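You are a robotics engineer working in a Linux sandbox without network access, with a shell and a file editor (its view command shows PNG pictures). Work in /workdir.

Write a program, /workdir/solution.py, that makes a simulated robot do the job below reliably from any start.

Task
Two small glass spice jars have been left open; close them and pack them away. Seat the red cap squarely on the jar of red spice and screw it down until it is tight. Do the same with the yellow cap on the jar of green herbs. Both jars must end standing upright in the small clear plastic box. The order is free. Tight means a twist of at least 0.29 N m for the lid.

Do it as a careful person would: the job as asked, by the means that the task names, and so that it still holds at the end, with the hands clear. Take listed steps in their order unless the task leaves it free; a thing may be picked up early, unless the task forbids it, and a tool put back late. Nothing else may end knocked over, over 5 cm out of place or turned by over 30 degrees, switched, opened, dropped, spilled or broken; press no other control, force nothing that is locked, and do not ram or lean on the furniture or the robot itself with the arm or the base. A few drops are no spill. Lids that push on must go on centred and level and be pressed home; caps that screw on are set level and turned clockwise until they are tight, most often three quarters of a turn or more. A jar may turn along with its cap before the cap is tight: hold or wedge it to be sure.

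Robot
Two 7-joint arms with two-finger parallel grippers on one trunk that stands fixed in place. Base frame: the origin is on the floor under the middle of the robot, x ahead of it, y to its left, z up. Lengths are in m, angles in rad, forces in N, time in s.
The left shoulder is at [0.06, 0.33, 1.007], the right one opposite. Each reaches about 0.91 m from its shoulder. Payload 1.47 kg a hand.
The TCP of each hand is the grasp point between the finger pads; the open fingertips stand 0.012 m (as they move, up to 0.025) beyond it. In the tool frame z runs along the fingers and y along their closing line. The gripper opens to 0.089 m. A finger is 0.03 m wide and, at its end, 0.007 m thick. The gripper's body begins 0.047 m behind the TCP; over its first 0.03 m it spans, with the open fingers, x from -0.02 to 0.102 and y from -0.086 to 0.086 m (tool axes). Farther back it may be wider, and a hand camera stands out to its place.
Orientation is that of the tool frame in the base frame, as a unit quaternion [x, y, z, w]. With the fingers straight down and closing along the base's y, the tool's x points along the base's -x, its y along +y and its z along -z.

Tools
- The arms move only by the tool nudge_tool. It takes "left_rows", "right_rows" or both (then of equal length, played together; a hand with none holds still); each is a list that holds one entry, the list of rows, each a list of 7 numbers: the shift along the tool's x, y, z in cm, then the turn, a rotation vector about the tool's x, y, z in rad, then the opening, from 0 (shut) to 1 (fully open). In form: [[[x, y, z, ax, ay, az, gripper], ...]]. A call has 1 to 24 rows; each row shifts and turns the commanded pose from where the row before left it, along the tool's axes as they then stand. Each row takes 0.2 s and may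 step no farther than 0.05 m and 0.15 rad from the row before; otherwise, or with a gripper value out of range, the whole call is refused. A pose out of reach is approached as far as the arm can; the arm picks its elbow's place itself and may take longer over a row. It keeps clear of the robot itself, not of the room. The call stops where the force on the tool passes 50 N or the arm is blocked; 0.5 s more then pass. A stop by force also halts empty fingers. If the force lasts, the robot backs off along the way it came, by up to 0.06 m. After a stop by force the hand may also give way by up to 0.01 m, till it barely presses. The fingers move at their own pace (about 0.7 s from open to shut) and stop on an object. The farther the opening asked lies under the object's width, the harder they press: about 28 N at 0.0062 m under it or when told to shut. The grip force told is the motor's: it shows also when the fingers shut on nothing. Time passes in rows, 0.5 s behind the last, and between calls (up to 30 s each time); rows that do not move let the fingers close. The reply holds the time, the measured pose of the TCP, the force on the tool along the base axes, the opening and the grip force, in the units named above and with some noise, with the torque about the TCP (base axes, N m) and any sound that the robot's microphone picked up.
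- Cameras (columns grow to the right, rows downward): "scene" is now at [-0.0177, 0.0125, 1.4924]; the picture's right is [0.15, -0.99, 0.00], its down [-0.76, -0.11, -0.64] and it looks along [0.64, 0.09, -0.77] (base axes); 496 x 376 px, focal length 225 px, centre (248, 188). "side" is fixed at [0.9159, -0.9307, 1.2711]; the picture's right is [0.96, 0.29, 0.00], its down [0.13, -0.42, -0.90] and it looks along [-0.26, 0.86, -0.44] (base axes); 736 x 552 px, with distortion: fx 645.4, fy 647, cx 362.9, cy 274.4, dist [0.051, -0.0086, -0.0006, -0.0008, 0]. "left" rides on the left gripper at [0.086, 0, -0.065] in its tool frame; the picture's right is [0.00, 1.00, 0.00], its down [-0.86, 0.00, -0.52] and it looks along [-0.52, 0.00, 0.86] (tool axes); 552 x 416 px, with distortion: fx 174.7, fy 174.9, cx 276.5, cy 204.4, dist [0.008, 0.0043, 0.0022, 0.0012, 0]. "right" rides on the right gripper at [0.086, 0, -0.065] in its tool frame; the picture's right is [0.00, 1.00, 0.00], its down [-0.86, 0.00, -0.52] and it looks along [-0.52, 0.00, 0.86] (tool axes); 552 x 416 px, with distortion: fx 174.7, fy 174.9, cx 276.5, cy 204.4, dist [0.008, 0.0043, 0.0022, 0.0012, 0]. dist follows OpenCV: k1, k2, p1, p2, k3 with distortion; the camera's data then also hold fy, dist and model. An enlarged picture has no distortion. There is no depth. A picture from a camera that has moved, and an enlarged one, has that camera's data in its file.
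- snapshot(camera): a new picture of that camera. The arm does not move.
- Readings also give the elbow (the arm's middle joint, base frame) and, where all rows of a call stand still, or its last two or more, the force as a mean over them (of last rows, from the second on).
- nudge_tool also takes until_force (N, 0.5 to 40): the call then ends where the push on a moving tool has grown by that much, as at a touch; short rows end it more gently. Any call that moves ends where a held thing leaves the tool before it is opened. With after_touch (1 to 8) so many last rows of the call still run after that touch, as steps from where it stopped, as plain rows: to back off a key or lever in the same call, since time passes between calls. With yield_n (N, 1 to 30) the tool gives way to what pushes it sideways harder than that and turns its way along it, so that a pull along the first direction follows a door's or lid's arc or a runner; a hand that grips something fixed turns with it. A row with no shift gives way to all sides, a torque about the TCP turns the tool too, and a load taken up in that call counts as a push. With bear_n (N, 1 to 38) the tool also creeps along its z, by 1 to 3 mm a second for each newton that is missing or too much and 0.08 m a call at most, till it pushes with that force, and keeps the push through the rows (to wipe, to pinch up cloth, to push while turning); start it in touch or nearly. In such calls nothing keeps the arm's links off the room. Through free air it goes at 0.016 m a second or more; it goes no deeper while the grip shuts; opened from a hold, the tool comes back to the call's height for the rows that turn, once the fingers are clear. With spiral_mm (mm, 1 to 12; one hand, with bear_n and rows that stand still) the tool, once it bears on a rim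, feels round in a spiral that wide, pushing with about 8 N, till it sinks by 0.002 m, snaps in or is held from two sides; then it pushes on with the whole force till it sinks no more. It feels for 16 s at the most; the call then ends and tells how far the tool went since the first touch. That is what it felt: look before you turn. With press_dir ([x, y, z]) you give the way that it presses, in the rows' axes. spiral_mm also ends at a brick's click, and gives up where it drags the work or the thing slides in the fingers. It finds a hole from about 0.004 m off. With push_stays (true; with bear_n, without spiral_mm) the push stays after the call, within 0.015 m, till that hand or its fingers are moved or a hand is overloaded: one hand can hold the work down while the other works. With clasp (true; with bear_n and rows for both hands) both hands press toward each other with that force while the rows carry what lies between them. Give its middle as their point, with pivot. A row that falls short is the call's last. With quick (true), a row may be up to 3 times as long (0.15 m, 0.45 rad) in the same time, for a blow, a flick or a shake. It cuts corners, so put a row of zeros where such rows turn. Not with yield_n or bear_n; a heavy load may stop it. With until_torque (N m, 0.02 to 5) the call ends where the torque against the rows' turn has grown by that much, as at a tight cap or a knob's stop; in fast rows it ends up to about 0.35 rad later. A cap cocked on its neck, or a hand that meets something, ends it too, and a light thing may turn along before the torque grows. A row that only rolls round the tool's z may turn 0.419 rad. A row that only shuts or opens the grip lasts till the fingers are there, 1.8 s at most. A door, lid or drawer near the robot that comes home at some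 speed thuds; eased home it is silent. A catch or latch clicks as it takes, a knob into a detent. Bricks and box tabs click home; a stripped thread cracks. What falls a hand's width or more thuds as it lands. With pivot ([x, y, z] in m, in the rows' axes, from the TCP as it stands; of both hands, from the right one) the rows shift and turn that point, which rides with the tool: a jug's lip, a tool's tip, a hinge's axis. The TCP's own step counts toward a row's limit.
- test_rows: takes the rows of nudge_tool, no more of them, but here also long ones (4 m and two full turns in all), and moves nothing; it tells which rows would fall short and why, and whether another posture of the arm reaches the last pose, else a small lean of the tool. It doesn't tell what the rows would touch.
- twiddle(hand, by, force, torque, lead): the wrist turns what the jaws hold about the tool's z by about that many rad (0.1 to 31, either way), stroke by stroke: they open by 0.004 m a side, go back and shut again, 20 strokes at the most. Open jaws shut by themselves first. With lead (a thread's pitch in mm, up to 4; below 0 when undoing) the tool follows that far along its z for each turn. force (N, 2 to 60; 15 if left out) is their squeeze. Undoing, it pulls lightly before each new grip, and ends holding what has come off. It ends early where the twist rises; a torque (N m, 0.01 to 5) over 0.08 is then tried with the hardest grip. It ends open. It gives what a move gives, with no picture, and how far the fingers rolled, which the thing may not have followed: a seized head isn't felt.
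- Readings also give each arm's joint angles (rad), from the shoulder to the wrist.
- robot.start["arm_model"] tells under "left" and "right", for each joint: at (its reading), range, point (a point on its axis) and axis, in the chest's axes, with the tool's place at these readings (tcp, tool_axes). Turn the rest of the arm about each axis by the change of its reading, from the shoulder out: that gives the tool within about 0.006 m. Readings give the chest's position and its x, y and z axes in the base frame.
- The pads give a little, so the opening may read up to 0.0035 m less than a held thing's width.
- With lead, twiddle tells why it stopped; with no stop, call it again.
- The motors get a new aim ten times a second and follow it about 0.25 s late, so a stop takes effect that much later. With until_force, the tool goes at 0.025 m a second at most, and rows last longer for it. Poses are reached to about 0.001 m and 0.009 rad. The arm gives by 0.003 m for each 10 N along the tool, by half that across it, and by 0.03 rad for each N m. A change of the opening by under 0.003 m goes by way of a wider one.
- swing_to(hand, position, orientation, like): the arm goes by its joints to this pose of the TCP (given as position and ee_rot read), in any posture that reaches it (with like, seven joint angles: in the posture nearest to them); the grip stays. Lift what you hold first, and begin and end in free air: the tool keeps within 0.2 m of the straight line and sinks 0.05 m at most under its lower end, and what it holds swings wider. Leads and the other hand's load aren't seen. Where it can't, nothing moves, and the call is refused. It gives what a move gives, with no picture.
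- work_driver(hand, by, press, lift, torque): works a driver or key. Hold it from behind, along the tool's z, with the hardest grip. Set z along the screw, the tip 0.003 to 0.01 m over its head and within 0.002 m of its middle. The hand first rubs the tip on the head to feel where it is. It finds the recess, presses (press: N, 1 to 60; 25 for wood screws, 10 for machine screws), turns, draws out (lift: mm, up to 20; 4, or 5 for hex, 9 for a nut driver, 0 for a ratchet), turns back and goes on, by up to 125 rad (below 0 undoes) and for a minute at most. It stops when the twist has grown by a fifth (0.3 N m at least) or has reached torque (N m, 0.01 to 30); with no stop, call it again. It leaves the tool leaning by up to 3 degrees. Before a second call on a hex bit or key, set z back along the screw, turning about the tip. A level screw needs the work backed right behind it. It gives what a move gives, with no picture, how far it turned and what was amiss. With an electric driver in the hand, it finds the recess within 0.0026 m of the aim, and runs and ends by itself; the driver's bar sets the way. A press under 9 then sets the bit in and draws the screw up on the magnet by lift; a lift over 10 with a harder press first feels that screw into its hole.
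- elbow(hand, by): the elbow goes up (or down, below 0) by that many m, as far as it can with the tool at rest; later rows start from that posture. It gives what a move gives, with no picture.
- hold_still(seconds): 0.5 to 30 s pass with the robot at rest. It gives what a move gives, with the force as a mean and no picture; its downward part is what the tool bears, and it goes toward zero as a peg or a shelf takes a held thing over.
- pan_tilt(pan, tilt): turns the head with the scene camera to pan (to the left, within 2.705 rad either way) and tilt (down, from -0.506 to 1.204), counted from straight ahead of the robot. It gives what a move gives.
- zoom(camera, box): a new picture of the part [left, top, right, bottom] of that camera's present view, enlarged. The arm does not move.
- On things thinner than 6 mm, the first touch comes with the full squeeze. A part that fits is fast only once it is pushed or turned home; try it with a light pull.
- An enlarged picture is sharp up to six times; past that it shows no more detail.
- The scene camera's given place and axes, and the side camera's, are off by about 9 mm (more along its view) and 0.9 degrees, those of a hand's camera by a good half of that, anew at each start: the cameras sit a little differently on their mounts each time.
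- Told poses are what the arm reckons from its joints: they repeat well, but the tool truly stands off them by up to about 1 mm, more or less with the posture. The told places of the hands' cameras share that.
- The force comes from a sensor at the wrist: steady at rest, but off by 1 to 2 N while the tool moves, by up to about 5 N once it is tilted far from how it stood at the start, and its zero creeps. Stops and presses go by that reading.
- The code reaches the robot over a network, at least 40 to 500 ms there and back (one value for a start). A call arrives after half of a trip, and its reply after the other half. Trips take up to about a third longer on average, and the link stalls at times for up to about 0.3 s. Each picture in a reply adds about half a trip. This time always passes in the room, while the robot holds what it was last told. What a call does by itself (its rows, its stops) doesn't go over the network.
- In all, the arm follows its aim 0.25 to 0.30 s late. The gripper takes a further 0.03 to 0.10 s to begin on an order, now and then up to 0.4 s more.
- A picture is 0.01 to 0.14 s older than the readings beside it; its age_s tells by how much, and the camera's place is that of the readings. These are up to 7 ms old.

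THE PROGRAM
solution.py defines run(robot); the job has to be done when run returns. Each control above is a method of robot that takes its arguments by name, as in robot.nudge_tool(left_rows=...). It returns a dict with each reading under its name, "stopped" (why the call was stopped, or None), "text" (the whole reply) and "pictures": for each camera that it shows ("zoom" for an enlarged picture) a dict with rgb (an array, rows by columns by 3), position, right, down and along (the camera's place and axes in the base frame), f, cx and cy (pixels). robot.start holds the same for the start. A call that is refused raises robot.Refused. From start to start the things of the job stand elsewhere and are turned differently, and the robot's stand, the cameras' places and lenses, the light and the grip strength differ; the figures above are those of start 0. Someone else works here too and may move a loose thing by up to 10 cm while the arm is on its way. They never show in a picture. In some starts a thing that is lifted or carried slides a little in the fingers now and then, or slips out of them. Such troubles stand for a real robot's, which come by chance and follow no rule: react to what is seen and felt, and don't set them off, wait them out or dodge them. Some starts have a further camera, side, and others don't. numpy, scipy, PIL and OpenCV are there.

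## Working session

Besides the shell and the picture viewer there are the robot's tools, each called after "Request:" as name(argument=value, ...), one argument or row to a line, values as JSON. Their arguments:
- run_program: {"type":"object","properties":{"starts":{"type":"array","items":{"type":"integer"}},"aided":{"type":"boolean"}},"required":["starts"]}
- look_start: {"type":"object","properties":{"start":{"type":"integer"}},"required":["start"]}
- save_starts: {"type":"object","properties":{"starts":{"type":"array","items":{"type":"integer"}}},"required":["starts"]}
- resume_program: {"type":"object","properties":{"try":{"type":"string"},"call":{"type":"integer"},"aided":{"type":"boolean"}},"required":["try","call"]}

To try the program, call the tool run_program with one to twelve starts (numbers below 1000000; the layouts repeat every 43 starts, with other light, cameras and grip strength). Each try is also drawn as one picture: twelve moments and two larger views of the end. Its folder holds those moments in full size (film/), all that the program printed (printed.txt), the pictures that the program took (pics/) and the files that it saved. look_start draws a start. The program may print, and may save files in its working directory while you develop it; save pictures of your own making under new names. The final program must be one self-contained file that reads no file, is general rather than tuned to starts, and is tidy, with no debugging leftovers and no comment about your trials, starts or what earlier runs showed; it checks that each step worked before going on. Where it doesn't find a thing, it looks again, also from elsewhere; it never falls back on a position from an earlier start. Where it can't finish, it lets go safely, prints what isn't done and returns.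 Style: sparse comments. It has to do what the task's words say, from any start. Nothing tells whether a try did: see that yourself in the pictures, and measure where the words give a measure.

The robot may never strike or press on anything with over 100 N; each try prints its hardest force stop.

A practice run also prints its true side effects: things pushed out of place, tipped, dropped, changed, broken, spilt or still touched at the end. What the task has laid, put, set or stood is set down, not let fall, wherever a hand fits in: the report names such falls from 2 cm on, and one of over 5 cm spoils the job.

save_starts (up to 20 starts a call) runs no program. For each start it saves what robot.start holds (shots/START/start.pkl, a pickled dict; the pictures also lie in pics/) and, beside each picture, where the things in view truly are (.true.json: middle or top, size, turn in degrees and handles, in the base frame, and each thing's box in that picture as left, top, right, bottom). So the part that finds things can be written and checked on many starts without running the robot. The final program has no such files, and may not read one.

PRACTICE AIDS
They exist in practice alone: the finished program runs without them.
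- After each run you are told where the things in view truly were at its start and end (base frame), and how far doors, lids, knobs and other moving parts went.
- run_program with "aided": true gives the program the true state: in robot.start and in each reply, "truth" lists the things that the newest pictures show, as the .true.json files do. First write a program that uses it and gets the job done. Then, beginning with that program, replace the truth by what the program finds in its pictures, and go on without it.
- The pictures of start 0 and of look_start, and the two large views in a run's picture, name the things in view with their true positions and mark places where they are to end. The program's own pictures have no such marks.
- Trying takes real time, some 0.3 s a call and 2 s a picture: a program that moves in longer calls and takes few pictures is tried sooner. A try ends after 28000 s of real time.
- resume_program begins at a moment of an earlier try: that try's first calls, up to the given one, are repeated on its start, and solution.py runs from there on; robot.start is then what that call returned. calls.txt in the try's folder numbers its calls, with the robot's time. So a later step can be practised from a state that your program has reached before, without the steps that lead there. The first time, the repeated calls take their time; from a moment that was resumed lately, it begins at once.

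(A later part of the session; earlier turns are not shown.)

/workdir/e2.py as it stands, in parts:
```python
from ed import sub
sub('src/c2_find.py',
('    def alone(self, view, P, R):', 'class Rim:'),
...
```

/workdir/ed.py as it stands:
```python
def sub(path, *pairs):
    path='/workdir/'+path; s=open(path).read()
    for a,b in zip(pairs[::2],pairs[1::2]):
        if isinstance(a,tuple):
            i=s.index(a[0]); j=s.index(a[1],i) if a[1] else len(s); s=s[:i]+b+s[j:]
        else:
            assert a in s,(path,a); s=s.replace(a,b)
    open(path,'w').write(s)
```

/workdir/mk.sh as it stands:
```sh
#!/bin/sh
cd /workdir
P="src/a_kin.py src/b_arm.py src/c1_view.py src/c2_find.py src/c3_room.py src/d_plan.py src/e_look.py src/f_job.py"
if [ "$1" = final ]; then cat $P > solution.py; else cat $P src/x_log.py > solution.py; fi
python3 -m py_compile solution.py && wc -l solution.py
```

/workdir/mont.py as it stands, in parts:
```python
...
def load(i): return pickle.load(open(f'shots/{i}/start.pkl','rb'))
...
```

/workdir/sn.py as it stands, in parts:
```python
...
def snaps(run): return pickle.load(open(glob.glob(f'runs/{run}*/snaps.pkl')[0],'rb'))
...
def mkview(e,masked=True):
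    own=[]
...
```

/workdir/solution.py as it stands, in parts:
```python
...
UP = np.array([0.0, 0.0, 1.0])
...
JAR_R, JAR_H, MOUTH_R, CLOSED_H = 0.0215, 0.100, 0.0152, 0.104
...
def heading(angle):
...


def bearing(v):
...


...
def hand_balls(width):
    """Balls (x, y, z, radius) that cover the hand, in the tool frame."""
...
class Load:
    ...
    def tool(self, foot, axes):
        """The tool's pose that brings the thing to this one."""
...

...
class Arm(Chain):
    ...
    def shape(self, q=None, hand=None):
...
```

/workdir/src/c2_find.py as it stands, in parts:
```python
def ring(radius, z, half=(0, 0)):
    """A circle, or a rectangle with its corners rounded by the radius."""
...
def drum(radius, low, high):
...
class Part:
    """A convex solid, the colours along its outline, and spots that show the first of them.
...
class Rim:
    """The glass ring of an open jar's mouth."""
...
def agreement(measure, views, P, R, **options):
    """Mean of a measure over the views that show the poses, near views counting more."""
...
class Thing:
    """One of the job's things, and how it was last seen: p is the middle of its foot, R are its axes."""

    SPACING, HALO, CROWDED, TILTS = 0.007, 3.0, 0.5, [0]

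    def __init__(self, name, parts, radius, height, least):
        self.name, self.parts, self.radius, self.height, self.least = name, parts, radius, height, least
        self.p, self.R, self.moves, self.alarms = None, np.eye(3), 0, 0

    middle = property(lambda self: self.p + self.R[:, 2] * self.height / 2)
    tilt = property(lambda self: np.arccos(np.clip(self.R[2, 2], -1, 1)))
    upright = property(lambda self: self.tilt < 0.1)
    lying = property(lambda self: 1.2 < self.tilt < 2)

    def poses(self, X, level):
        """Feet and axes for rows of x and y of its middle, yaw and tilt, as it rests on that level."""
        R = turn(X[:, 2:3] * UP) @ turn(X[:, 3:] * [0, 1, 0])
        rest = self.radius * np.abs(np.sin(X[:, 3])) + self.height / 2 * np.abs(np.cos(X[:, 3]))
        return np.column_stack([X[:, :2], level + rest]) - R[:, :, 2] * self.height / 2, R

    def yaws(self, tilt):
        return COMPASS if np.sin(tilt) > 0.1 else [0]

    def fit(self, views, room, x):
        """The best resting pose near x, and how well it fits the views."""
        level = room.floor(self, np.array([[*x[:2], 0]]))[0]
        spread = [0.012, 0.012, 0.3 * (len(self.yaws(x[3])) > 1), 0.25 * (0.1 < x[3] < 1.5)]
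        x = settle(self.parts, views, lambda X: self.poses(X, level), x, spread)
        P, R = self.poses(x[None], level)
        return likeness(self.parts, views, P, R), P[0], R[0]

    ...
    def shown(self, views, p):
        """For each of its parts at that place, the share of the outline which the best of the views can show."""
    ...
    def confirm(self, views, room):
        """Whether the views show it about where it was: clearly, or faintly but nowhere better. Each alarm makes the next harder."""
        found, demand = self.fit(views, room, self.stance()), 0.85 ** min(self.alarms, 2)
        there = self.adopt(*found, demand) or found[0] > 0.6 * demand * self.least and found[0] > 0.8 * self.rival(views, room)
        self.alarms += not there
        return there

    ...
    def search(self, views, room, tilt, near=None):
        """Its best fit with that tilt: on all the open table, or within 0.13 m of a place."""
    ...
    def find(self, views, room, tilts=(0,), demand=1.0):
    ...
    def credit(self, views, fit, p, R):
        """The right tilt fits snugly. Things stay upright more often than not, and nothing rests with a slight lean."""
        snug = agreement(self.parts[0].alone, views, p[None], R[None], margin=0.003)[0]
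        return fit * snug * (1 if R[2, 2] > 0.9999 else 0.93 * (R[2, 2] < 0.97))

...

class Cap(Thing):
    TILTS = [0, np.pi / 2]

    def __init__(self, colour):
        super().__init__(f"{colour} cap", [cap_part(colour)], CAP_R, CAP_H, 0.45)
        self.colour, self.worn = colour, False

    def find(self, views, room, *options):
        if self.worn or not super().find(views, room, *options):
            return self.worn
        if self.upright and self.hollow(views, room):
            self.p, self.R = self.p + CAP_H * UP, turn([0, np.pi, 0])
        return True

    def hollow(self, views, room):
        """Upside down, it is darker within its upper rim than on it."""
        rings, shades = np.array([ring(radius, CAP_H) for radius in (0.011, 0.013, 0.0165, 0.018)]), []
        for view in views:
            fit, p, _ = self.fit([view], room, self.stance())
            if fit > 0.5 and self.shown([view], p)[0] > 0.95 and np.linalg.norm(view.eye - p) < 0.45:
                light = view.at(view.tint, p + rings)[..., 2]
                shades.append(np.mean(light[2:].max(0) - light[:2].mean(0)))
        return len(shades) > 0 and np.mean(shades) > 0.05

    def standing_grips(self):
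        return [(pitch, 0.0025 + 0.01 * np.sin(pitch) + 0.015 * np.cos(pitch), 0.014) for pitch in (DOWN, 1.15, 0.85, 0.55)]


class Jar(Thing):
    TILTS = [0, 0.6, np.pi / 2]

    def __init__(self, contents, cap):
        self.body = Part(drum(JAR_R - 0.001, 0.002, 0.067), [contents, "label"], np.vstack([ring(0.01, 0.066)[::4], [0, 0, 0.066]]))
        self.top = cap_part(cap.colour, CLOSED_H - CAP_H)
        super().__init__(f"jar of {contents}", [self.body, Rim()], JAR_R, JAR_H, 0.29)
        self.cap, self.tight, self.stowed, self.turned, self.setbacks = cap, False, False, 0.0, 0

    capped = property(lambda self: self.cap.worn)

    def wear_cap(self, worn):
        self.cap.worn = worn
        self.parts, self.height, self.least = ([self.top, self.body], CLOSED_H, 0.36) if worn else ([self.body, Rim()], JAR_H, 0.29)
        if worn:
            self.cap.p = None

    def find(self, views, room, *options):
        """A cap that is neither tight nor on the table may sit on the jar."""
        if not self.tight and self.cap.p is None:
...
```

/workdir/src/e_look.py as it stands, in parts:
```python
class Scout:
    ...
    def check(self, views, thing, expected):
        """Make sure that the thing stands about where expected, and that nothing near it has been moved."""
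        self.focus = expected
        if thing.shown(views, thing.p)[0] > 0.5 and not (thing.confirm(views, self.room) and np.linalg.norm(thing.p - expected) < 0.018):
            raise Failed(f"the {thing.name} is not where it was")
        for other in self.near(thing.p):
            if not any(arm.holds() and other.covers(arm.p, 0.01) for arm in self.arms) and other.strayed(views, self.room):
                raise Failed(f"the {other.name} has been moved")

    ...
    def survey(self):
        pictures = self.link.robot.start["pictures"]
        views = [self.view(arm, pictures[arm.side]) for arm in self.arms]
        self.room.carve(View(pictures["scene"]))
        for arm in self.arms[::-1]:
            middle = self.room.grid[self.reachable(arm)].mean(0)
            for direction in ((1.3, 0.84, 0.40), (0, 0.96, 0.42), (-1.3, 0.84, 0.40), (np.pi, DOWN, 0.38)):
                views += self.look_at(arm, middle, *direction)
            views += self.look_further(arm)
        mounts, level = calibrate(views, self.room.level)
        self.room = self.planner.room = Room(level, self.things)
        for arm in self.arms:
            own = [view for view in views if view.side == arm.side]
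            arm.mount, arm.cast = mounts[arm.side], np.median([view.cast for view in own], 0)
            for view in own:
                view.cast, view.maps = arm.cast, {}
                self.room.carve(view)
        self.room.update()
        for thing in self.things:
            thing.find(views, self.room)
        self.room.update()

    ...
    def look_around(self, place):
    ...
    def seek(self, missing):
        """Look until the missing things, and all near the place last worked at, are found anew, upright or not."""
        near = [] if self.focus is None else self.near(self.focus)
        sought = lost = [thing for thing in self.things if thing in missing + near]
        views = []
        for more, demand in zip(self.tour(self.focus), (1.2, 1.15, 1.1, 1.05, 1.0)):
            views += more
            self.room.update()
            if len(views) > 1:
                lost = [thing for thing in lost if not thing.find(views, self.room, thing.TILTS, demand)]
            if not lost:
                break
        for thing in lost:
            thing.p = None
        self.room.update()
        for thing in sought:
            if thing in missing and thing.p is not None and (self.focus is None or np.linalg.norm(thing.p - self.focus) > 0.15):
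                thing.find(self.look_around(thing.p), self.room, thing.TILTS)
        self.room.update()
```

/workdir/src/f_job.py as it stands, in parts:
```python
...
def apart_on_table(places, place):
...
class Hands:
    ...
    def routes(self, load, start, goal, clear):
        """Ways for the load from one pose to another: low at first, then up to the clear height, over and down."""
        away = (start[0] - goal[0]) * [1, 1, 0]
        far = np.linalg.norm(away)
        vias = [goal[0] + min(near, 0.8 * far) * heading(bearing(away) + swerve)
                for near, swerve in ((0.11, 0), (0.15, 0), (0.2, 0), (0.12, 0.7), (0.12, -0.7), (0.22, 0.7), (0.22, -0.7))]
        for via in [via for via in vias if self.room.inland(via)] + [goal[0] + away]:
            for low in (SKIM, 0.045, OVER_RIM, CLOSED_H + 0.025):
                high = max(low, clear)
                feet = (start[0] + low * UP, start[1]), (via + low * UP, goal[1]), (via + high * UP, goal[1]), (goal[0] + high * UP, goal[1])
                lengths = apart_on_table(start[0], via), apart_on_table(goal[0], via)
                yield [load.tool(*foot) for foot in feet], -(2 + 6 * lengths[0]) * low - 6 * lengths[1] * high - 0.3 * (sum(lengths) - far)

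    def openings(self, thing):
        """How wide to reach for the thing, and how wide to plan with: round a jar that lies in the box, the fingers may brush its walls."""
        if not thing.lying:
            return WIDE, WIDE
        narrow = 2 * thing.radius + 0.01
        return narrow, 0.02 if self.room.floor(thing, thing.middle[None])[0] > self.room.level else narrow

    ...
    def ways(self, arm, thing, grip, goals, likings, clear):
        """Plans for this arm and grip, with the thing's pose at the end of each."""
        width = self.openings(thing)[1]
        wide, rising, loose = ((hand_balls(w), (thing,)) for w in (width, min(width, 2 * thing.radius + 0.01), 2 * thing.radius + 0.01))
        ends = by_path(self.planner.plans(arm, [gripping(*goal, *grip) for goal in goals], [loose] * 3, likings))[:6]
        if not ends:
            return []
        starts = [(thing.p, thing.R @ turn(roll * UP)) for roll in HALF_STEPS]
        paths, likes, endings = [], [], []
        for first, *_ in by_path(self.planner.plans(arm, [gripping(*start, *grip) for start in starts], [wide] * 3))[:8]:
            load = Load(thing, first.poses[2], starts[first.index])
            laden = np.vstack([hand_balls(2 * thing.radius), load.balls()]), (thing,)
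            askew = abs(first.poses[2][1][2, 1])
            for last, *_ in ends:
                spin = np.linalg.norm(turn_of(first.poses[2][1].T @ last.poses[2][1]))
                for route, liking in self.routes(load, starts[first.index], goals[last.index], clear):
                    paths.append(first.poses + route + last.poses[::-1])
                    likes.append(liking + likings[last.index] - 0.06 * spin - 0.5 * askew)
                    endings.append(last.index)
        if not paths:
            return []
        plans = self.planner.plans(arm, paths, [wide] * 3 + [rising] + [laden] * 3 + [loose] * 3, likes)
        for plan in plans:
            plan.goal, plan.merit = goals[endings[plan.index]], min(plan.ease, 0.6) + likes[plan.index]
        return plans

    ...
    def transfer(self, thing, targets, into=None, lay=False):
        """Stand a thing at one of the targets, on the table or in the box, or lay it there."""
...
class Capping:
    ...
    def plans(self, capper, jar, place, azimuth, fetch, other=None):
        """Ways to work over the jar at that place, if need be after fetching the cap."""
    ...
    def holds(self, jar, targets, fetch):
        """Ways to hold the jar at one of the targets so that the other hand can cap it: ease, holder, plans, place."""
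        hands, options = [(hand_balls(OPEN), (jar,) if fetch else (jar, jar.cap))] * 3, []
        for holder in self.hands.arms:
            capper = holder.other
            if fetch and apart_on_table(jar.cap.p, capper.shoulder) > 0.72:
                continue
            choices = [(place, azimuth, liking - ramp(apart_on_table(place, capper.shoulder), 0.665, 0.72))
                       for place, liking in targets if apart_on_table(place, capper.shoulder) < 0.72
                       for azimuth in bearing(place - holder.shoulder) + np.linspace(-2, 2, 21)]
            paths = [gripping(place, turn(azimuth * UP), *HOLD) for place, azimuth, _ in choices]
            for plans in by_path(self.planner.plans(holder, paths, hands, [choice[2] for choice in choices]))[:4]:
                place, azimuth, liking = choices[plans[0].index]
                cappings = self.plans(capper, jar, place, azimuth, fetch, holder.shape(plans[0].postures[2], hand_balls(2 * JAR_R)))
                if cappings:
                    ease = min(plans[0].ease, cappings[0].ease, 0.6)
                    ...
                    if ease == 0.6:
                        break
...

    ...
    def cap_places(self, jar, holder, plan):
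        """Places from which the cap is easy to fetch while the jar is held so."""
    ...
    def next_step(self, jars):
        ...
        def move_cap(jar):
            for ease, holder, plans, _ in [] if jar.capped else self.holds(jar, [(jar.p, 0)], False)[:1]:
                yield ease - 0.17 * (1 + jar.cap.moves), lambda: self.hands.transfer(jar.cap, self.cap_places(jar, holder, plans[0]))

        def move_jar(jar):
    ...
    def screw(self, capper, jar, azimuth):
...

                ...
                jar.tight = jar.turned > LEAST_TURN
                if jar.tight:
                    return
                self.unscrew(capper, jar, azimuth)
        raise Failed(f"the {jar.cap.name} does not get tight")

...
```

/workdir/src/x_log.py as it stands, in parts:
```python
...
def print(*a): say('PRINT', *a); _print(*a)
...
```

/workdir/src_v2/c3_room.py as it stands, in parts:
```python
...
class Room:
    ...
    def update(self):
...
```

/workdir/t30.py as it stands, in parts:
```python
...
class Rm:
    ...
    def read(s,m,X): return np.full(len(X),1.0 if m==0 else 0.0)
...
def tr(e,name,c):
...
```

View /workdir/v/a.png

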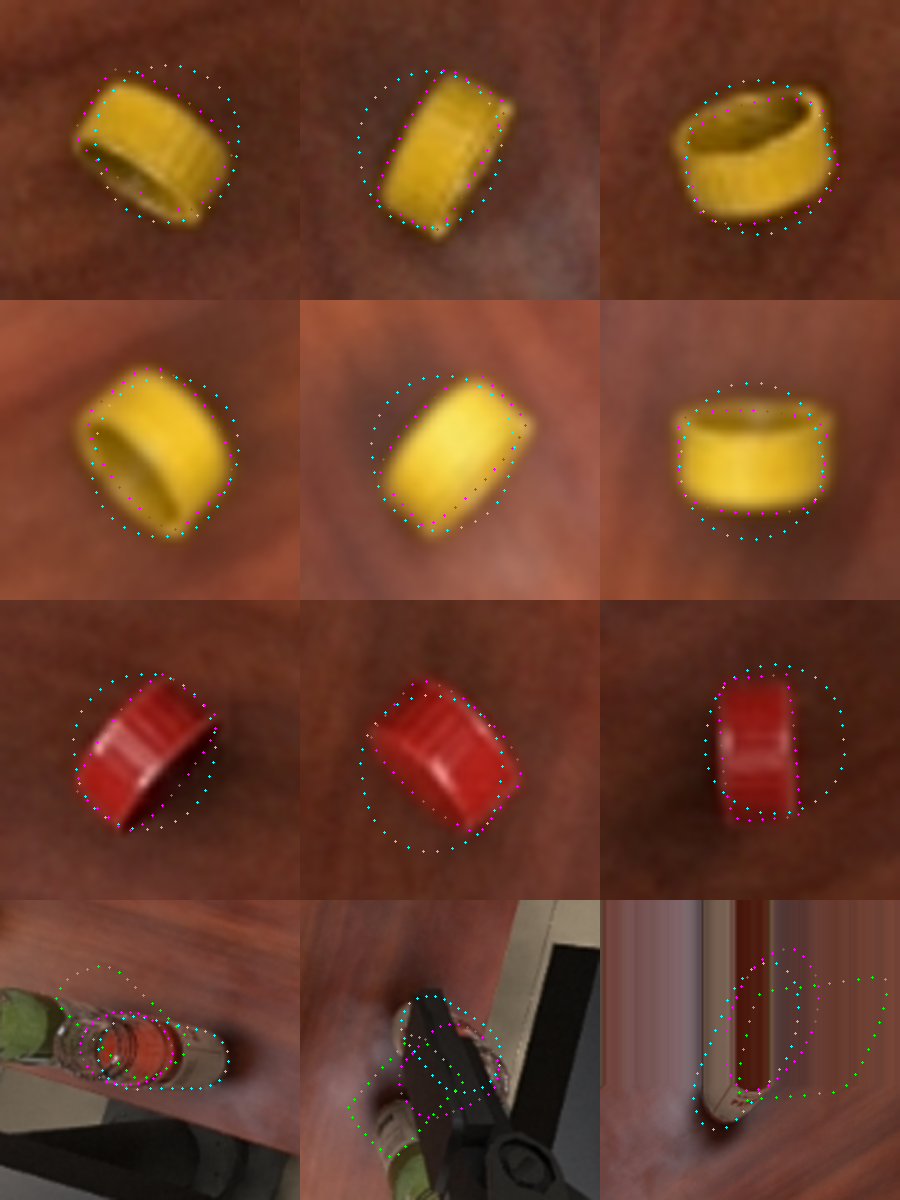

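```bash
cd /workdir && cat > t43.py <<'EOF'
exec(open('t30.py').read().split('for run,idx')[0])
C=[('024_start45',(43,44),'yellow',(.5,-.28)),('024_start45',(58,59),'yellow',(.5,-.28)),('024_start47',(34,35),'red',(.63,-.06)),('024_start47',(52,53),'red',(.6,0)),('024_start47',(24,25),'red',(.63,-.1)),('024_start61',(31,32),'yellow',(.35,-.25)),
 ('024_start57',(15,16,17),'red',(.57,-.07)),('024_start57',(18,19,20),'red',(.57,-.07)),('024_start54',(36,37),'yellow',(.5,0)),('024_start59',(15,16),'red',(.58,0)),
 ('028_start10',(13,14,15),'yellow',(.381,.233)),('028_start39',(13,14,15),'yellow',(.41,.138)),('028_start8',(13,14,15),'red',(.683,-.159)),('028_start8',(21,22,23),'red',(.68,-.16)),('028_start8',(30,31,32),'red',(.68,-.16)),
 ('028_start3',(16,17,18),'yellow',(.4,.16)),('028_start3',(24,25,26),'yellow',(.4,.16)),('028_start0',(19,20,21),'red',(.6,-.05)),('028_start0',(19,20,21),'yellow',(.43,.12)),('028_start20',(24,25,26),'red',(.41,-.52)),('028_start20',(30,31,32),'yellow',(.34,-.17)),
 ('024_start59',(28,29,30),'spice',(.82,-.3,1)),('024_start59',(38,39),'spice',(.82,-.3,1)),('024_start54',(52,53),'herbs',(.81,-.3,1)),('024_start54',(52,53,54),'spice',(.81,-.3,1)),('024_start45',(20,21,22),'spice',(.38,-.75)),('024_start50',(21,22),'herbs',(.76,-.24,1)),
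 ('028_start25',(24,25,26),'herbs',None),('028_start25',(30,31,32),'herbs',None),('028_start33',(20,21,22),'herbs',None),('028_start33',(38,39,40),'herbs',None)]
for run,idx,kind,c in C:
    S=snaps(run); V=[mkview(S[k]) for k in idx]
    if kind in('red','yellow'): th=Cap(kind); name='lid'
    else: th=Jar(kind,Cap('red' if kind=='spice' else 'yellow')); th.wear_cap(True); th.tight=True; name={'spice':'pap','herbs':'ore'}[kind]
    if c is None: c=tr(S[idx[-1]],name,np.zeros(2))[0][:2]
    rm=Rm(c); rm.level=S[idx[-1]]['level']
    fits=[f for f in (th.search(V,rm,x) for x in th.TILTS) if f[0]]
    t=fits and [tr(S[k],name,fits[0][1]) for k in idx if tr(S[k],name,fits[0][1])]
    print(run[-6:],kind[:3],'true',t and t[-1][1],' | '.join(f"{np.degrees(np.arccos(min(1,f[2][2,2]))):2.0f}: {f[0]:.2f} "+' '.join(f"{agreement(th.parts[0].alone,V,f[1][None],f[2][None],margin=m)[0]:.2f}" for m in (0.003,0.0045,0.006)) for f in fits))
EOF
OMP_NUM_THREADS=1 python3 t43.py
```

```text
tart45 yel true 180  0: 0.76 0.73 0.90 0.94 | 90: 0.74 0.59 0.71 0.77
tart45 yel true 180  0: 0.81 0.48 0.86 0.94 | 90: 0.74 0.33 0.40 0.51
tart47 red true 180  0: 0.79 0.87 0.94 0.94 | 90: 0.70 0.54 0.63 0.70
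tart47 red true 180  0: 0.10 0.81 0.83 0.84 | 90: 0.13 0.81 0.83 0.84
tart47 red true 0  0: 0.77 0.93 0.94 0.94 | 90: 0.66 0.55 0.67 0.77
tart61 yel true 180  0: 0.78 0.60 0.84 0.92 | 90: 0.79 0.53 0.72 0.88
tart57 red true 0  0: 0.56 0.91 0.94 0.94 | 90: 0.60 0.73 0.82 0.88
tart57 red true 0  0: 0.56 0.90 0.93 0.94 | 90: 0.57 0.74 0.82 0.86
tart54 yel true 0  0: 0.79 0.87 0.94 0.94 | 90: 0.66 0.44 0.51 0.62
tart59 red true 0  0: 0.69 0.90 0.91 0.91 | 90: 0.62 0.75 0.80 0.83
tart10 yel true 90  0: 0.68 0.71 0.84 0.91 | 90: 0.83 0.57 0.79 0.93
tart39 yel true 90  0: 0.70 0.74 0.83 0.91 | 90: 0.83 0.59 0.82 0.93
start8 red true 90  0: 0.53 0.87 0.92 0.95 | 90: 0.81 0.93 0.96 0.96
start8 red true 90  0: 0.52 0.82 0.89 0.92 | 90: 0.80 0.93 0.96 0.96
start8 red true 0  0: 0.80 0.93 0.96 0.96 | 90: 0.72 0.53 0.63 0.74
start3 yel true 0  0: 0.14 0.83 0.83 0.84 | 90: 0.14 0.82 0.84 0.85
start3 yel true 90  0: 0.35 0.86 0.93 0.95 | 90: 0.53 0.87 0.95 0.97
start0 red true 180  0: 0.78 0.84 0.94 0.95 | 90: 0.71 0.40 0.54 0.68
start0 yel true 0  0: 0.78 0.78 0.89 0.91 | 90: 0.77 0.64 0.77 0.86
tart20 red true 0  0: 0.65 0.77 0.86 0.93 | 90: 0.60 0.54 0.64 0.72
tart20 yel true 0  0: 0.79 0.66 0.81 0.86 | 90: 0.72 0.56 0.66 0.74
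tart59 spi true 37  0: 0.41 0.88 0.91 0.93 | 42: 0.69 0.85 0.94 0.94 | 90: 0.30 0.62 0.66 0.70
tart59 spi true 0  0: 0.66 0.89 0.93 0.94 | 25: 0.65 0.86 0.91 0.93 | 90: 0.30 0.54 0.59 0.63
tart54 her true 0  0: 0.66 0.92 0.93 0.93 | 13: 0.68 0.88 0.94 0.93 | 90: 0.32 0.47 0.53 0.63
tart54 spi true 0  0: 0.64 0.83 0.89 0.91 | 15: 0.66 0.82 0.87 0.90 | 90: 0.32 0.53 0.55 0.57
tart45 spi true 91  0: 0.15 0.93 0.93 0.93 | 57: 0.25 0.83 0.85 0.87 | 90: 0.57 0.95 0.95 0.95
tart50 her true 90  0: 0.19 0.77 0.78 0.80 | 66: 0.43 0.76 0.85 0.91 | 90: 0.72 0.88 0.94 0.94
tart25 her true 0  0: 0.69 0.77 0.94 0.95 |  2: 0.69 0.74 0.92 0.94 | 90: 0.29 0.44 0.46 0.48
tart25 her true 90  0: 0.20 0.85 0.88 0.89 | 66: 0.54 0.79 0.85 0.86 | 90: 0.76 0.68 0.83 0.91
tart33 her true 90  0: 0.20 0.83 0.88 0.91 | 66: 0.53 0.82 0.88 0.92 | 90: 0.75 0.83 0.92 0.96
tart33 her true 0  0: 0.66 0.78 0.93 0.92 |  2: 0.66 0.83 0.93 0.92 | 90: 0.29 0.44 0.48 0.51
```

```bash
cd /workdir && cat > e1.py <<'EOF'
from ed import sub
sub('src/c2_find.py',
'SPACING, HALO, CROWDED, TILTS = 0.007, 3.0, 0.5, [0]','SPACING, HALO, CROWDED, TOPPLED = 0.007, 3.0, 0.5, 0.7',
'''    lying = property(lambda self: 1.2 < self.tilt < 2)
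''','''    lying = property(lambda self: 1.2 < self.tilt < 2)
    tilts = [0]
''',
'0.25 * (0.1 < x[3] < 1.5)]','0.25 * (0.1 < x[3] < 1.5 and len(views) > 1)]',
'margin=0.003)[0]','margin=0.005)[0]',
'else 0.93 * (R[2, 2] < 0.97))','else self.TOPPLED * (R[2, 2] < 0.97))',
'''class Cap(Thing):
    TILTS = [0, np.pi / 2]
''','''class Cap(Thing):
    TOPPLED = 0.93
    tilts = [0, np.pi / 2]
''',
'''class Jar(Thing):
    TILTS = [0, 0.6, np.pi / 2]

''','''class Jar(Thing):
''',
'''    capped = property(lambda self: self.cap.worn)
''','''    capped = property(lambda self: self.cap.worn)
    tilts = property(lambda self: [0, np.pi / 2] + [0.6] * self.tight)
''')
sub('src/e_look.py',
('        for thing in sought:\n            if thing in missing and','        self.room.update()\n'),
'''        for thing in [thing for thing in sought if thing.p is not None]:
            far = self.focus is None or np.linalg.norm(thing.p - self.focus) > 0.15
            if not thing.upright or (far and thing in missing):
                thing.find(self.look_around(thing.middle), self.room, thing.tilts)
''','thing.TILTS','thing.tilts')
EOF
python3 e1.py; grep -n "TILTS" src/*.py; sed -i 's/\.TILTS/.tilts/g' t30.py t42.py t43.py fake.py fake2.py; sed -n '/def seek/,$p' src/e_look.py
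cat > t44.py <<'EOF'
src=open('t43.py').read(); exec(src.split('for run,idx,kind,c in C')[0])
for run,idx,kind,c in C+[('028_start20',(24,25,26),'open',(.286,-.371))]:
    if run=='028_start3': continue
    S=snaps(run); V=[mkview(S[k]) for k in idx]
    if kind in('red','yellow'): th=Cap(kind); name='lid'
    elif kind=='open': th=Jar('spice',Cap('red')); th.cap.p=np.zeros(3); name='pap'
    else: th=Jar(kind,Cap('red' if kind=='spice' else 'yellow')); th.wear_cap(True); th.tight=True; name={'spice':'pap','herbs':'ore'}[kind]
    if c is None: c=tr(S[idx[-1]],name,np.zeros(2))[0][:2]
    rm=Rm(c); rm.level=S[idx[-1]]['level']
    ok=th.find(V,rm,th.tilts); t=ok and [tr(S[k],name,th.p) for k in idx if tr(S[k],name,th.p)]
    print(run[-6:],kind[:3],ok and f"{t[-1][1]}/{np.degrees(th.tilt):.0f}",end='; ')
EOF
OMP_NUM_THREADS=1 python3 t44.py
```

```text
    def seek(self, missing):
        """Look until the missing things, and all near the place last worked at, are found anew, upright or not."""
        near = [] if self.focus is None else self.near(self.focus)
        sought = lost = [thing for thing in self.things if thing in missing + near]
        views = []
        for more, demand in zip(self.tour(self.focus), (1.2, 1.15, 1.1, 1.05, 1.0)):
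            views += more
            self.room.update()
            if len(views) > 1:
                lost = [thing for thing in lost if not thing.find(views, self.room, thing.tilts, demand)]
            if not lost:
                break
        for thing in lost:
            thing.p = None
        self.room.update()
        for thing in [thing for thing in sought if thing.p is not None]:
            far = self.focus is None or np.linalg.norm(thing.p - self.focus) > 0.15
            if not thing.upright or (far and thing in missing):
                thing.find(self.look_around(thing.middle), self.room, thing.tilts)
        self.room.update()
tart45 yel 180/180; tart45 yel 180/180; tart47 red 180/180; tart47 red False; tart47 red 0/0; tart61 yel 180/180; tart57 red 0/0; tart57 red 0/0; tart54 yel 0/0; tart59 red 0/0; tart10 yel 90/90; tart39 yel 90/90; start8 red 90/90; start8 red 90/90; start8 red 0/0; start0 red 180/180; start0 yel 0/0; tart20 red 0/0; tart20 yel 0/0; tart59 spi 37/42; tart59 spi 0/0; tart54 her 0/0; tart54 spi 0/0; tart45 spi 91/90; tart50 her 90/90; tart25 her 0/0; tart25 her 90/90; tart33 her 90/90; tart33 her 0/0; tart20 ope 0/0; 
```

```bash
cd /workdir && python3 - <<'EOF'
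s=open('src/a_kin.py').read()
if not s.startswith('"""'):
    open('src/a_kin.py','w').write('''"""Screws the caps onto two spice jars and stands the jars in the box.

The hands' cameras survey the table. One hand then holds a jar while the other seats its cap and turns it
until the wrist feels it tight. After any step that fails, the hands are freed and the things are sought anew.
"""
'''+s)
EOF
./mk.sh final && cat > unused.py <<'EOF'
import ast,re,collections
src=open('solution.py').read(); T=ast.parse(src)
loads=collections.Counter(); defs={}
for n in ast.walk(T):
    if isinstance(n,ast.Name):
        if isinstance(n.ctx,ast.Load): loads[n.id]+=1
    elif isinstance(n,ast.Attribute):
        if isinstance(n.ctx,ast.Load): loads[n.attr]+=1
        else: defs.setdefault(n.attr,n.lineno)
    elif isinstance(n,(ast.FunctionDef,ast.ClassDef)): defs.setdefault(n.name,n.lineno)
for scope in [T]+[n for n in ast.walk(T) if isinstance(n,ast.ClassDef)]:
    for st in scope.body:
        if isinstance(st,ast.Assign):
            for n in ast.walk(st):
                if isinstance(n,ast.Name) and isinstance(n.ctx,ast.Store): defs.setdefault(n.id,n.lineno)
print('unused:',[(k,v) for k,v in defs.items() if not loads[k] and not k.startswith('__')])
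for f in [n for n in ast.walk(T) if isinstance(n,ast.FunctionDef)]:
    st={n.id for n in ast.walk(f) if isinstance(n,ast.Name) and isinstance(n.ctx,ast.Store)}|{a.arg for a in f.args.args}
    ld={n.id for n in ast.walk(f) if isinstance(n,ast.Name) and isinstance(n.ctx,ast.Load)}
    if st-ld-{'self','_'}: print(f.name,f.lineno,st-ld-{'self','_'})
import builtins,symtable
top=set(defs)|set(dir(builtins))|{'cv2','np','ndimage','optimize','spatial','Rotation'}
def walk(t):
    for s in t.get_symbols():
        if s.is_global() and s.is_referenced() and s.get_name() not in top: print('undefined',t.get_name(),s.get_name())
    for c in t.get_children(): walk(c)
walk(symtable.symtable(src,'s','exec'))
print('longest line',max(map(len,src.split('\n'))), 'over 130:',sum(len(l)>130 for l in src.split('\n')))
EOF
python3 unused.py; grep -nE "open\(|pickle|truth|print\(|#|sleep" solution.py | cut -c1-150; awk 'length>130{print FILENAME":"FNR": "length}' src/[a-f]*.py
```

```text
1704 solution.py
unused: [('run', 1697)]
edged 542 {'glare'}
yaws 783 {'tilt'}
longest line 141 over 130: 10
315:# Colours by log(R/G), log(G/B) and log brightness against the table's.
1687:                print(f"Looking again: {why}.")
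1692:                print(f"Not done: the {jar.cap.name} is not tight on the {jar.name}.")
1694:                print(f"Not done: the {jar.name} does not stand in the box.")
1703:            print(f"Stopping: {why}.")
src/c2_find.py:162: 133
src/c2_find.py:258: 132
src/c2_find.py:268: 132
src/e_look.py:25: 137
src/f_job.py:128: 141
src/f_job.py:130: 139
src/f_job.py:133: 140
src/f_job.py:153: 136
src/f_job.py:255: 132
src/f_job.py:287: 133
```

```bash
cd /workdir && cp solution.py before_wrap.py && cat > e1.py <<'EOF'
from ed import sub
sub('src/c2_find.py',
'"""Whether the views show it about where it was: clearly, or faintly but nowhere better. Each alarm makes the next harder."""',
'"""Whether it shows about where it was: clearly, or faintly but nowhere better. Each alarm makes the next harder."""',
'''        self.body = Part(drum(JAR_R - 0.001, 0.002, 0.067), [contents, "label"], np.vstack([ring(0.01, 0.066)[::4], [0, 0, 0.066]]))
''','''        surface = np.vstack([ring(0.01, 0.066)[::4], [0, 0, 0.066]])
        self.body = Part(drum(JAR_R - 0.001, 0.002, 0.067), [contents, "label"], surface)
''',
'''        self.parts, self.height, self.least = ([self.top, self.body], CLOSED_H, 0.36) if worn else ([self.body, Rim()], JAR_H, 0.29)
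        if worn:
            self.cap.p = None
''','''        if worn:
            self.parts, self.height, self.least, self.cap.p = [self.top, self.body], CLOSED_H, 0.36, None
        else:
            self.parts, self.height, self.least = [self.body, Rim()], JAR_H, 0.29
''')
sub('src/e_look.py',
'''        if thing.shown(views, thing.p)[0] > 0.5 and not (thing.confirm(views, self.room) and np.linalg.norm(thing.p - expected) < 0.018):
''','''        in_view = thing.shown(views, thing.p)[0] > 0.5
        if in_view and not (thing.confirm(views, self.room) and np.linalg.norm(thing.p - expected) < 0.018):
''')
sub('src/f_job.py',
'''        vias = [goal[0] + min(near, 0.8 * far) * heading(bearing(away) + swerve)
                for near, swerve in ((0.11, 0), (0.15, 0), (0.2, 0), (0.12, 0.7), (0.12, -0.7), (0.22, 0.7), (0.22, -0.7))]
''','''        vias = [goal[0] + min(near, 0.8 * far) * heading(bearing(away) + swerve)
                for near, swerve in ((0.11, 0), (0.15, 0), (0.2, 0), (0.12, 0.7), (0.12, -0.7), (0.22, 0.7), (0.22, -0.7))]
''',
'''                feet = (start[0] + low * UP, start[1]), (via + low * UP, goal[1]), (via + high * UP, goal[1]), (goal[0] + high * UP, goal[1])
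                lengths = apart_on_table(start[0], via), apart_on_table(goal[0], via)
                yield [load.tool(*foot) for foot in feet], -(2 + 6 * lengths[0]) * low - 6 * lengths[1] * high - 0.3 * (sum(lengths) - far)
''','''                feet = [(start[0] + low * UP, start[1])]
                feet += [(place, goal[1]) for place in (via + low * UP, via + high * UP, goal[0] + high * UP)]
                first, second = apart_on_table(start[0], via), apart_on_table(goal[0], via)
                liking = -(2 + 6 * first) * low - 6 * second * high - 0.3 * (first + second - far)
                yield [load.tool(*foot) for foot in feet], liking
''',
'"""How wide to reach for the thing, and how wide to plan with: round a jar that lies in the box, the fingers may brush its walls."""',
'"""How wide to reach for it, and how wide to plan with: round a jar lying in the box, the fingers may brush the walls."""',
'''        width = self.openings(thing)[1]
        wide, rising, loose = ((hand_balls(w), (thing,)) for w in (width, min(width, 2 * thing.radius + 0.01), 2 * thing.radius + 0.01))
''','''        width, narrow = self.openings(thing)[1], 2 * thing.radius + 0.01
        wide, rising, loose = ((hand_balls(w), (thing,)) for w in (width, min(width, narrow), narrow))
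''',
'''                cappings = self.plans(capper, jar, place, azimuth, fetch, holder.shape(plans[0].postures[2], hand_balls(2 * JAR_R)))
''','''                holding = holder.shape(plans[0].postures[2], hand_balls(2 * JAR_R))
                cappings = self.plans(capper, jar, place, azimuth, fetch, holding)
''',
'''                yield ease - 0.17 * (1 + jar.cap.moves), lambda: self.hands.transfer(jar.cap, self.cap_places(jar, holder, plans[0]))
''','''                merit = ease - 0.17 * (1 + jar.cap.moves)
                yield merit, lambda: self.hands.transfer(jar.cap, self.cap_places(jar, holder, plans[0]))
''')
EOF
python3 e1.py && ./mk.sh && (OMP_NUM_THREADS=1 timeout 500 python3 fake.py - 17 21 20 2>&1 | tail -4); ./mk.sh final && python3 unused.py && head -8 solution.py && md5sum solution.py
```

```text
1816 solution.py
17  her:l10(1.00) yel:r90(0.89) her:r49h101>45cm^5(0.95) | spi:l66h75>14cm^2(0.98) spi:r10(1.00) red:l90(0.88) spi:r66h102>41cm^2(0.73) | 76s
21  spi:l10(1.00) red:r90(1.00) spi:r34h99>47cm^2(0.76) | her:l10(0.71) yel:r90(0.76) her:r66h102>50cm^2(0.65) | 75s
20  spi:l66h75>12cm^2(0.57) spi:l10(0.81) red:r90(0.85) spi:r90h103>44cm^2(0.96) | her:r90h76>12cm^2(0.63) yel:r66h31>32cm^9(1.00) her:l10(1.00) yel:r90(0.94) her:r90h103>37cm^2(0.73) | 127s
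1711 solution.py
unused: [('run', 1704)]
edged 542 {'glare'}
yaws 785 {'tilt'}
longest line 130 over 130: 0
"""Screws the caps onto two spice jars and stands the jars in the box.

The hands' cameras survey the table. One hand then holds a jar while the other seats its cap and turns it
until the wrist feels it tight. After any step that fails, the hands are freed and the things are sought anew.
"""
import cv2
import numpy as np
from scipy import ndimage, optimize, spatial
898ebeb93e447c67be5079cdbec0aed3  solution.py
```

```bash
cd /workdir && cat > e1.py <<'EOF'
from ed import sub
sub('src/f_job.py',
'''                if jar.tight:
                    return
''','''                if jar.tight:
                    print(f"The {jar.cap.name} is tight at {twist:.2f} N m.")
                    return
''')
EOF
python3 e1.py && ./mk.sh final && python3 unused.py && md5sum solution.py && cp solution.py final_a.py
```

```text
1712 solution.py
unused: [('run', 1705)]
edged 542 {'glare'}
yaws 785 {'tilt'}
longest line 130 over 130: 0
6a7da982cd5c0e1904eb7a96f7e7c94b  solution.py
```

Request:
run_program(
  starts=[130,131,133,134,135,136,138,140],
)

```text
start 130: the program ran to its end; ended at 562 s after 265 calls; force stops 0; side effects: none; picture: runs/029_start130/film.png
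truly, at the start (base frame, m): paprika jar middle [0.299, -0.413, 0.81], turned -68.0 degrees; oregano jar middle [0.369, -0.345, 0.81], turned 123.0 degrees; food box top [0.34, -0.702, 0.764], turned 99.0 degrees; lid middle [0.33, -0.48, 0.769], turned -90.0 degrees; lid middle [0.34, -0.17, 0.769], turned -90.0 degrees; glass pan lid middle [0.645, -0.44, 0.796], turned -60.0 degrees; food box middle [0.34, -0.702, 0.79], turned 99.0 degrees; serving plate middle [0.65, -0.125, 0.772], turned -90.0 degrees; left table drawer middle [0.449, -0.35, 0.661], slid to 0.0 (shut 0.0, open 0.32); less heat key middle [0.565, -0.75, 0.822], slid to -0.0 (shut 0.0, open 0.002)
truly, at the end (base frame, m): paprika jar middle [0.333, -0.662, 0.814], turned -66.0 degrees; oregano jar middle [0.345, -0.727, 0.814], turned 123.0 degrees; lid middle [0.333, -0.662, 0.859], turned -72.0 degrees; lid middle [0.345, -0.727, 0.859], turned -61.0 degrees; food box middle [0.34, -0.702, 0.79], turned 99.0 degrees
truly, parts that move: left table drawer slides from 0 (shut) to 320 (open) mm: 0 at the start, 0 to 0 on the way, 0 at the end; less heat key slides from 0 (shut) to 2 (open) mm: -0 at the start, -0 to -0 on the way, -0 at the end; more heat key slides from 0 (shut) to 2 (open) mm: -0 at the start, -0 to -0 on the way, -0 at the end; hob power key slides from 0 (shut) to 2 (open) mm: -0 at the start, -0 to -0 on the way, -0 at the end; dial turns from 0 (shut) to 355 (open) degrees: 0 at the start, 0 to 0 on the way, 0 at the end
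Looking again: there is no clear way for the left arm.
The yellow cap is tight at 0.38 N m.
The red cap is tight at 0.38 N m.

start 131: the program ran to its end; ended at 368 s after 165 calls; force stops 0; side effects: none; picture: runs/029_start131/film.png
truly, at the start (base frame, m): paprika jar middle [0.311, -0.319, 0.81], turned 26.0 degrees; oregano jar middle [0.433, -0.281, 0.81], turned 4.0 degrees; food box top [0.443, -0.816, 0.764], turned 96.0 degrees; lid middle [0.39, -0.17, 0.769], turned -90.0 degrees; lid middle [0.38, -0.48, 0.769], turned -90.0 degrees; serving plate middle [0.7, -0.125, 0.772], turned -90.0 degrees; less heat key middle [0.615, -0.75, 0.822], slid to -0.0 (shut 0.0, open 0.002)
truly, at the end (base frame, m): paprika jar middle [0.537, -0.642, 0.81], turned 18.0 degrees; oregano jar middle [0.433, -0.281, 0.81], turned 4.0 degrees; food box top [0.443, -0.816, 0.764], turned 96.0 degrees; lid middle [0.537, -0.642, 0.855], turned 56.0 degrees
truly, parts that move: less heat key slides from 0 (shut) to 2 (open) mm: -0 at the start, -0 to -0 on the way, -0 at the end; more heat key slides from 0 (shut) to 2 (open) mm: -0 at the start, -0 to -0 on the way, -0 at the end; left table drawer slides from 0 (shut) to 320 (open) mm: 0 at the start, 0 to 0 on the way, 0 at the end; hob power key slides from 0 (shut) to 2 (open) mm: -0 at the start, -0 to -0 on the way, -0 at the end; dial turns from 0 (shut) to 355 (open) degrees: 0 at the start, 0 to 0 on the way, 0 at the end
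The red cap is tight at 0.38 N m.
Looking again: the jar of spice has slid in the right hand.
Stopping: can't multiply sequence by non-int of type 'numpy.bool'.
Not done: the jar of spice does not stand in the box.
Not done: the yellow cap is not tight on the jar of herbs.
Not done: the jar of herbs does not stand in the box.

start 133: the program ran to its end; ended at 477 s after 241 calls; force stops 0; side effects: none; picture: runs/029_start133/film.png
truly, at the start (base frame, m): paprika jar middle [0.639, -0.026, 0.81], turned 65.0 degrees; oregano jar middle [0.514, -0.032, 0.81], turned -163.0 degrees; food box top [0.868, -0.271, 0.764], turned 130.0 degrees; lid middle [0.431, 0.12, 0.769], turned -45.0 degrees; serving plate middle [0.619, 0.371, 0.772], turned -45.0 degrees; left table drawer middle [0.636, 0.07, 0.661], slid to 0.0 (shut 0.0, open 0.32); lid middle [0.644, -0.106, 0.769], turned -45.0 degrees
truly, at the end (base frame, m): paprika jar middle [0.844, -0.241, 0.814], turned 65.0 degrees; oregano jar middle [0.887, -0.291, 0.814], turned -164.0 degrees; food box top [0.868, -0.271, 0.764], turned 130.0 degrees; serving plate middle [0.619, 0.371, 0.772], turned -45.0 degrees
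truly, parts that move: left table drawer slides from 0 (shut) to 320 (open) mm: 0 at the start, 0 to 0 on the way, 0 at the end; less heat key slides from 0 (shut) to 2 (open) mm: -0 at the start, -0 to -0 on the way, -0 at the end; dial turns from 0 (shut) to 355 (open) degrees: 0 at the start, 0 to 0 on the way, 0 at the end; more heat key slides from 0 (shut) to 2 (open) mm: -0 at the start, -0 to -0 on the way, -0 at the end; hob power key slides from 0 (shut) to 2 (open) mm: -0 at the start, -0 to -0 on the way, -0 at the end
The yellow cap is tight at 0.41 N m.
The red cap is tight at 0.38 N m.

start 134: the program ran to its end; ended at 592 s after 258 calls; force stops 0; side effects: none; picture: runs/029_start134/film.png
truly, at the start (base frame, m): paprika jar middle [0.355, -0.341, 0.81], turned 75.0 degrees; oregano jar middle [0.374, -0.242, 0.81], turned -151.0 degrees; food box top [0.449, -0.751, 0.764], turned 42.0 degrees; lid middle [0.38, -0.48, 0.769], turned -90.0 degrees; lid middle [0.39, -0.17, 0.769], turned -90.0 degrees; serving plate middle [0.7, -0.125, 0.772], turned -90.0 degrees; left table drawer middle [0.499, -0.35, 0.661], slid to 0.0 (shut 0.0, open 0.32); food box middle [0.449, -0.751, 0.79], turned 42.0 degrees; glass pan lid middle [0.695, -0.44, 0.796], turned -60.0 degrees
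truly, at the end (base frame, m): paprika jar middle [0.418, -0.778, 0.814], turned 90.0 degrees; oregano jar middle [0.468, -0.732, 0.814], turned -151.0 degrees; food box top [0.449, -0.751, 0.764], turned 42.0 degrees; lid middle [0.468, -0.732, 0.859], turned 58.0 degrees; lid middle [0.418, -0.778, 0.859], turned 66.0 degrees
truly, parts that move: left table drawer slides from 0 (shut) to 320 (open) mm: 0 at the start, 0 to 0 on the way, 0 at the end; less heat key slides from 0 (shut) to 2 (open) mm: -0 at the start, -0 to -0 on the way, -0 at the end; more heat key slides from 0 (shut) to 2 (open) mm: -0 at the start, -0 to -0 on the way, -0 at the end; hob power key slides from 0 (shut) to 2 (open) mm: -0 at the start, -0 to -0 on the way, -0 at the end; dial turns from 0 (shut) to 355 (open) degrees: 0 at the start, 0 to 0 on the way, 0 at the end
The yellow cap is tight at 0.39 N m.
The red cap is tight at 0.39 N m.

start 135: the program ran to its end; ended at 518 s after 238 calls; force stops 0; side effects: none; picture: runs/029_start135/film.png
truly, at the start (base frame, m): paprika jar middle [0.533, -0.003, 0.81], turned -151.0 degrees; oregano jar middle [0.46, 0.12, 0.81], turned -150.0 degrees; food box top [0.728, -0.149, 0.764], turned 143.0 degrees; lid middle [0.396, 0.156, 0.769], turned -45.0 degrees; lid middle [0.608, -0.07, 0.769], turned -45.0 degrees
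truly, at the end (base frame, m): paprika jar middle [0.742, -0.16, 0.814], turned -151.0 degrees; oregano jar middle [0.695, -0.125, 0.814], turned -151.0 degrees; food box top [0.728, -0.149, 0.764], turned 143.0 degrees; serving plate middle [0.583, 0.407, 0.772], turned -45.0 degrees
truly, parts that move: less heat key slides from 0 (shut) to 2 (open) mm: -0 at the start, -0 to -0 on the way, -0 at the end; left table drawer slides from 0 (shut) to 320 (open) mm: 0 at the start, 0 to 0 on the way, 0 at the end; more heat key slides from 0 (shut) to 2 (open) mm: -0 at the start, -0 to -0 on the way, -0 at the end; dial turns from 0 (shut) to 355 (open) degrees: 0 at the start, 0 to 0 on the way, 0 at the end; hob power key slides from 0 (shut) to 2 (open) mm: -0 at the start, -0 to -0 on the way, -0 at the end
The red cap is tight at 0.38 N m.
The yellow cap is tight at 0.39 N m.

start 136: the program ran to its end; ended at 513 s after 243 calls; force stops 0; side effects: none; picture: runs/029_start136/film.png
truly, at the start (base frame, m): paprika jar middle [0.623, 0.038, 0.81], turned 87.0 degrees; oregano jar middle [0.461, 0.05, 0.81], turned 71.0 degrees; food box top [0.783, -0.218, 0.764], turned -90.0 degrees; lid middle [0.396, 0.156, 0.769], turned -45.0 degrees; lid middle [0.608, -0.07, 0.769], turned -45.0 degrees; serving plate middle [0.583, 0.407, 0.772], turned -45.0 degrees; left table drawer middle [0.6, 0.106, 0.661], slid to 0.0 (shut 0.0, open 0.32)
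truly, at the end (base frame, m): paprika jar middle [0.782, -0.255, 0.814], turned 86.0 degrees; oregano jar middle [0.783, -0.183, 0.814], turned 70.0 degrees; food box top [0.783, -0.218, 0.764], turned -90.0 degrees; serving plate middle [0.583, 0.407, 0.772], turned -45.0 degrees
truly, parts that move: left table drawer slides from 0 (shut) to 320 (open) mm: 0 at the start, 0 to 0 on the way, 0 at the end; less heat key slides from 0 (shut) to 2 (open) mm: -0 at the start, -0 to -0 on the way, -0 at the end; more heat key slides from 0 (shut) to 2 (open) mm: -0 at the start, -0 to -0 on the way, -0 at the end; dial turns from 0 (shut) to 355 (open) degrees: 0 at the start, 0 to 0 on the way, 0 at the end; hob power key slides from 0 (shut) to 2 (open) mm: -0 at the start, -0 to -0 on the way, -0 at the end
The yellow cap is tight at 0.38 N m.
The red cap is tight at 0.38 N m.

start 138: the program ran to its end; ended at 508 s after 263 calls; force stops 0; side effects: none; picture: runs/029_start138/film.png
truly, at the start (base frame, m): paprika jar middle [0.557, 0.033, 0.81], turned -68.0 degrees; oregano jar middle [0.564, 0.183, 0.81], turned 100.0 degrees; food box top [0.893, -0.313, 0.764], turned 37.0 degrees; lid middle [0.502, 0.12, 0.769], turned -45.0 degrees
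truly, at the end (base frame, m): paprika jar middle [0.915, -0.295, 0.814], turned -66.0 degrees; oregano jar middle [0.859, -0.335, 0.814], turned 85.0 degrees; food box top [0.893, -0.313, 0.764], turned 37.0 degrees
truly, parts that move: left table drawer slides from 0 (shut) to 320 (open) mm: 0 at the start, 0 to 0 on the way, 0 at the end; less heat key slides from 0 (shut) to 2 (open) mm: -0 at the start, -0 to -0 on the way, -0 at the end; dial turns from 0 (shut) to 355 (open) degrees: 0 at the start, 0 to 0 on the way, 0 at the end; more heat key slides from 0 (shut) to 2 (open) mm: -0 at the start, -0 to -0 on the way, -0 at the end; hob power key slides from 0 (shut) to 2 (open) mm: -0 at the start, -0 to -0 on the way, -0 at the end
The red cap is tight at 0.39 N m.
The yellow cap is tight at 0.38 N m.

start 140: the program ran to its end; ended at 540 s after 245 calls; force stops 0; side effects: none; picture: runs/029_start140/film.png
truly, at the start (base frame, m): paprika jar middle [0.624, 0.014, 0.81], turned -165.0 degrees; oregano jar middle [0.535, -0.044, 0.81], turned -33.0 degrees; food box top [0.82, -0.292, 0.764], turned 71.0 degrees; lid middle [0.431, 0.12, 0.769], turned -45.0 degrees; serving plate middle [0.619, 0.371, 0.772], turned -45.0 degrees; lid middle [0.644, -0.106, 0.769], turned -45.0 degrees; left table drawer middle [0.636, 0.07, 0.661], slid to 0.0 (shut 0.0, open 0.32)
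truly, at the end (base frame, m): paprika jar middle [0.826, -0.276, 0.814], turned 180.0 degrees; oregano jar middle [0.805, -0.329, 0.814], turned -33.0 degrees; food box top [0.82, -0.292, 0.764], turned 71.0 degrees; serving plate middle [0.619, 0.371, 0.772], turned -45.0 degrees
truly, parts that move: left table drawer slides from 0 (shut) to 320 (open) mm: 0 at the start, 0 to 0 on the way, 0 at the end; less heat key slides from 0 (shut) to 2 (open) mm: -0 at the start, -0 to -0 on the way, -0 at the end; dial turns from 0 (shut) to 355 (open) degrees: 0 at the start, 0 to 0 on the way, 0 at the end; more heat key slides from 0 (shut) to 2 (open) mm: -0 at the start, -0 to -0 on the way, -0 at the end; hob power key slides from 0 (shut) to 2 (open) mm: -0 at the start, -0 to -0 on the way, -0 at the end
The red cap is tight at 0.39 N m.
The yellow cap is tight at 0.40 N m.
```

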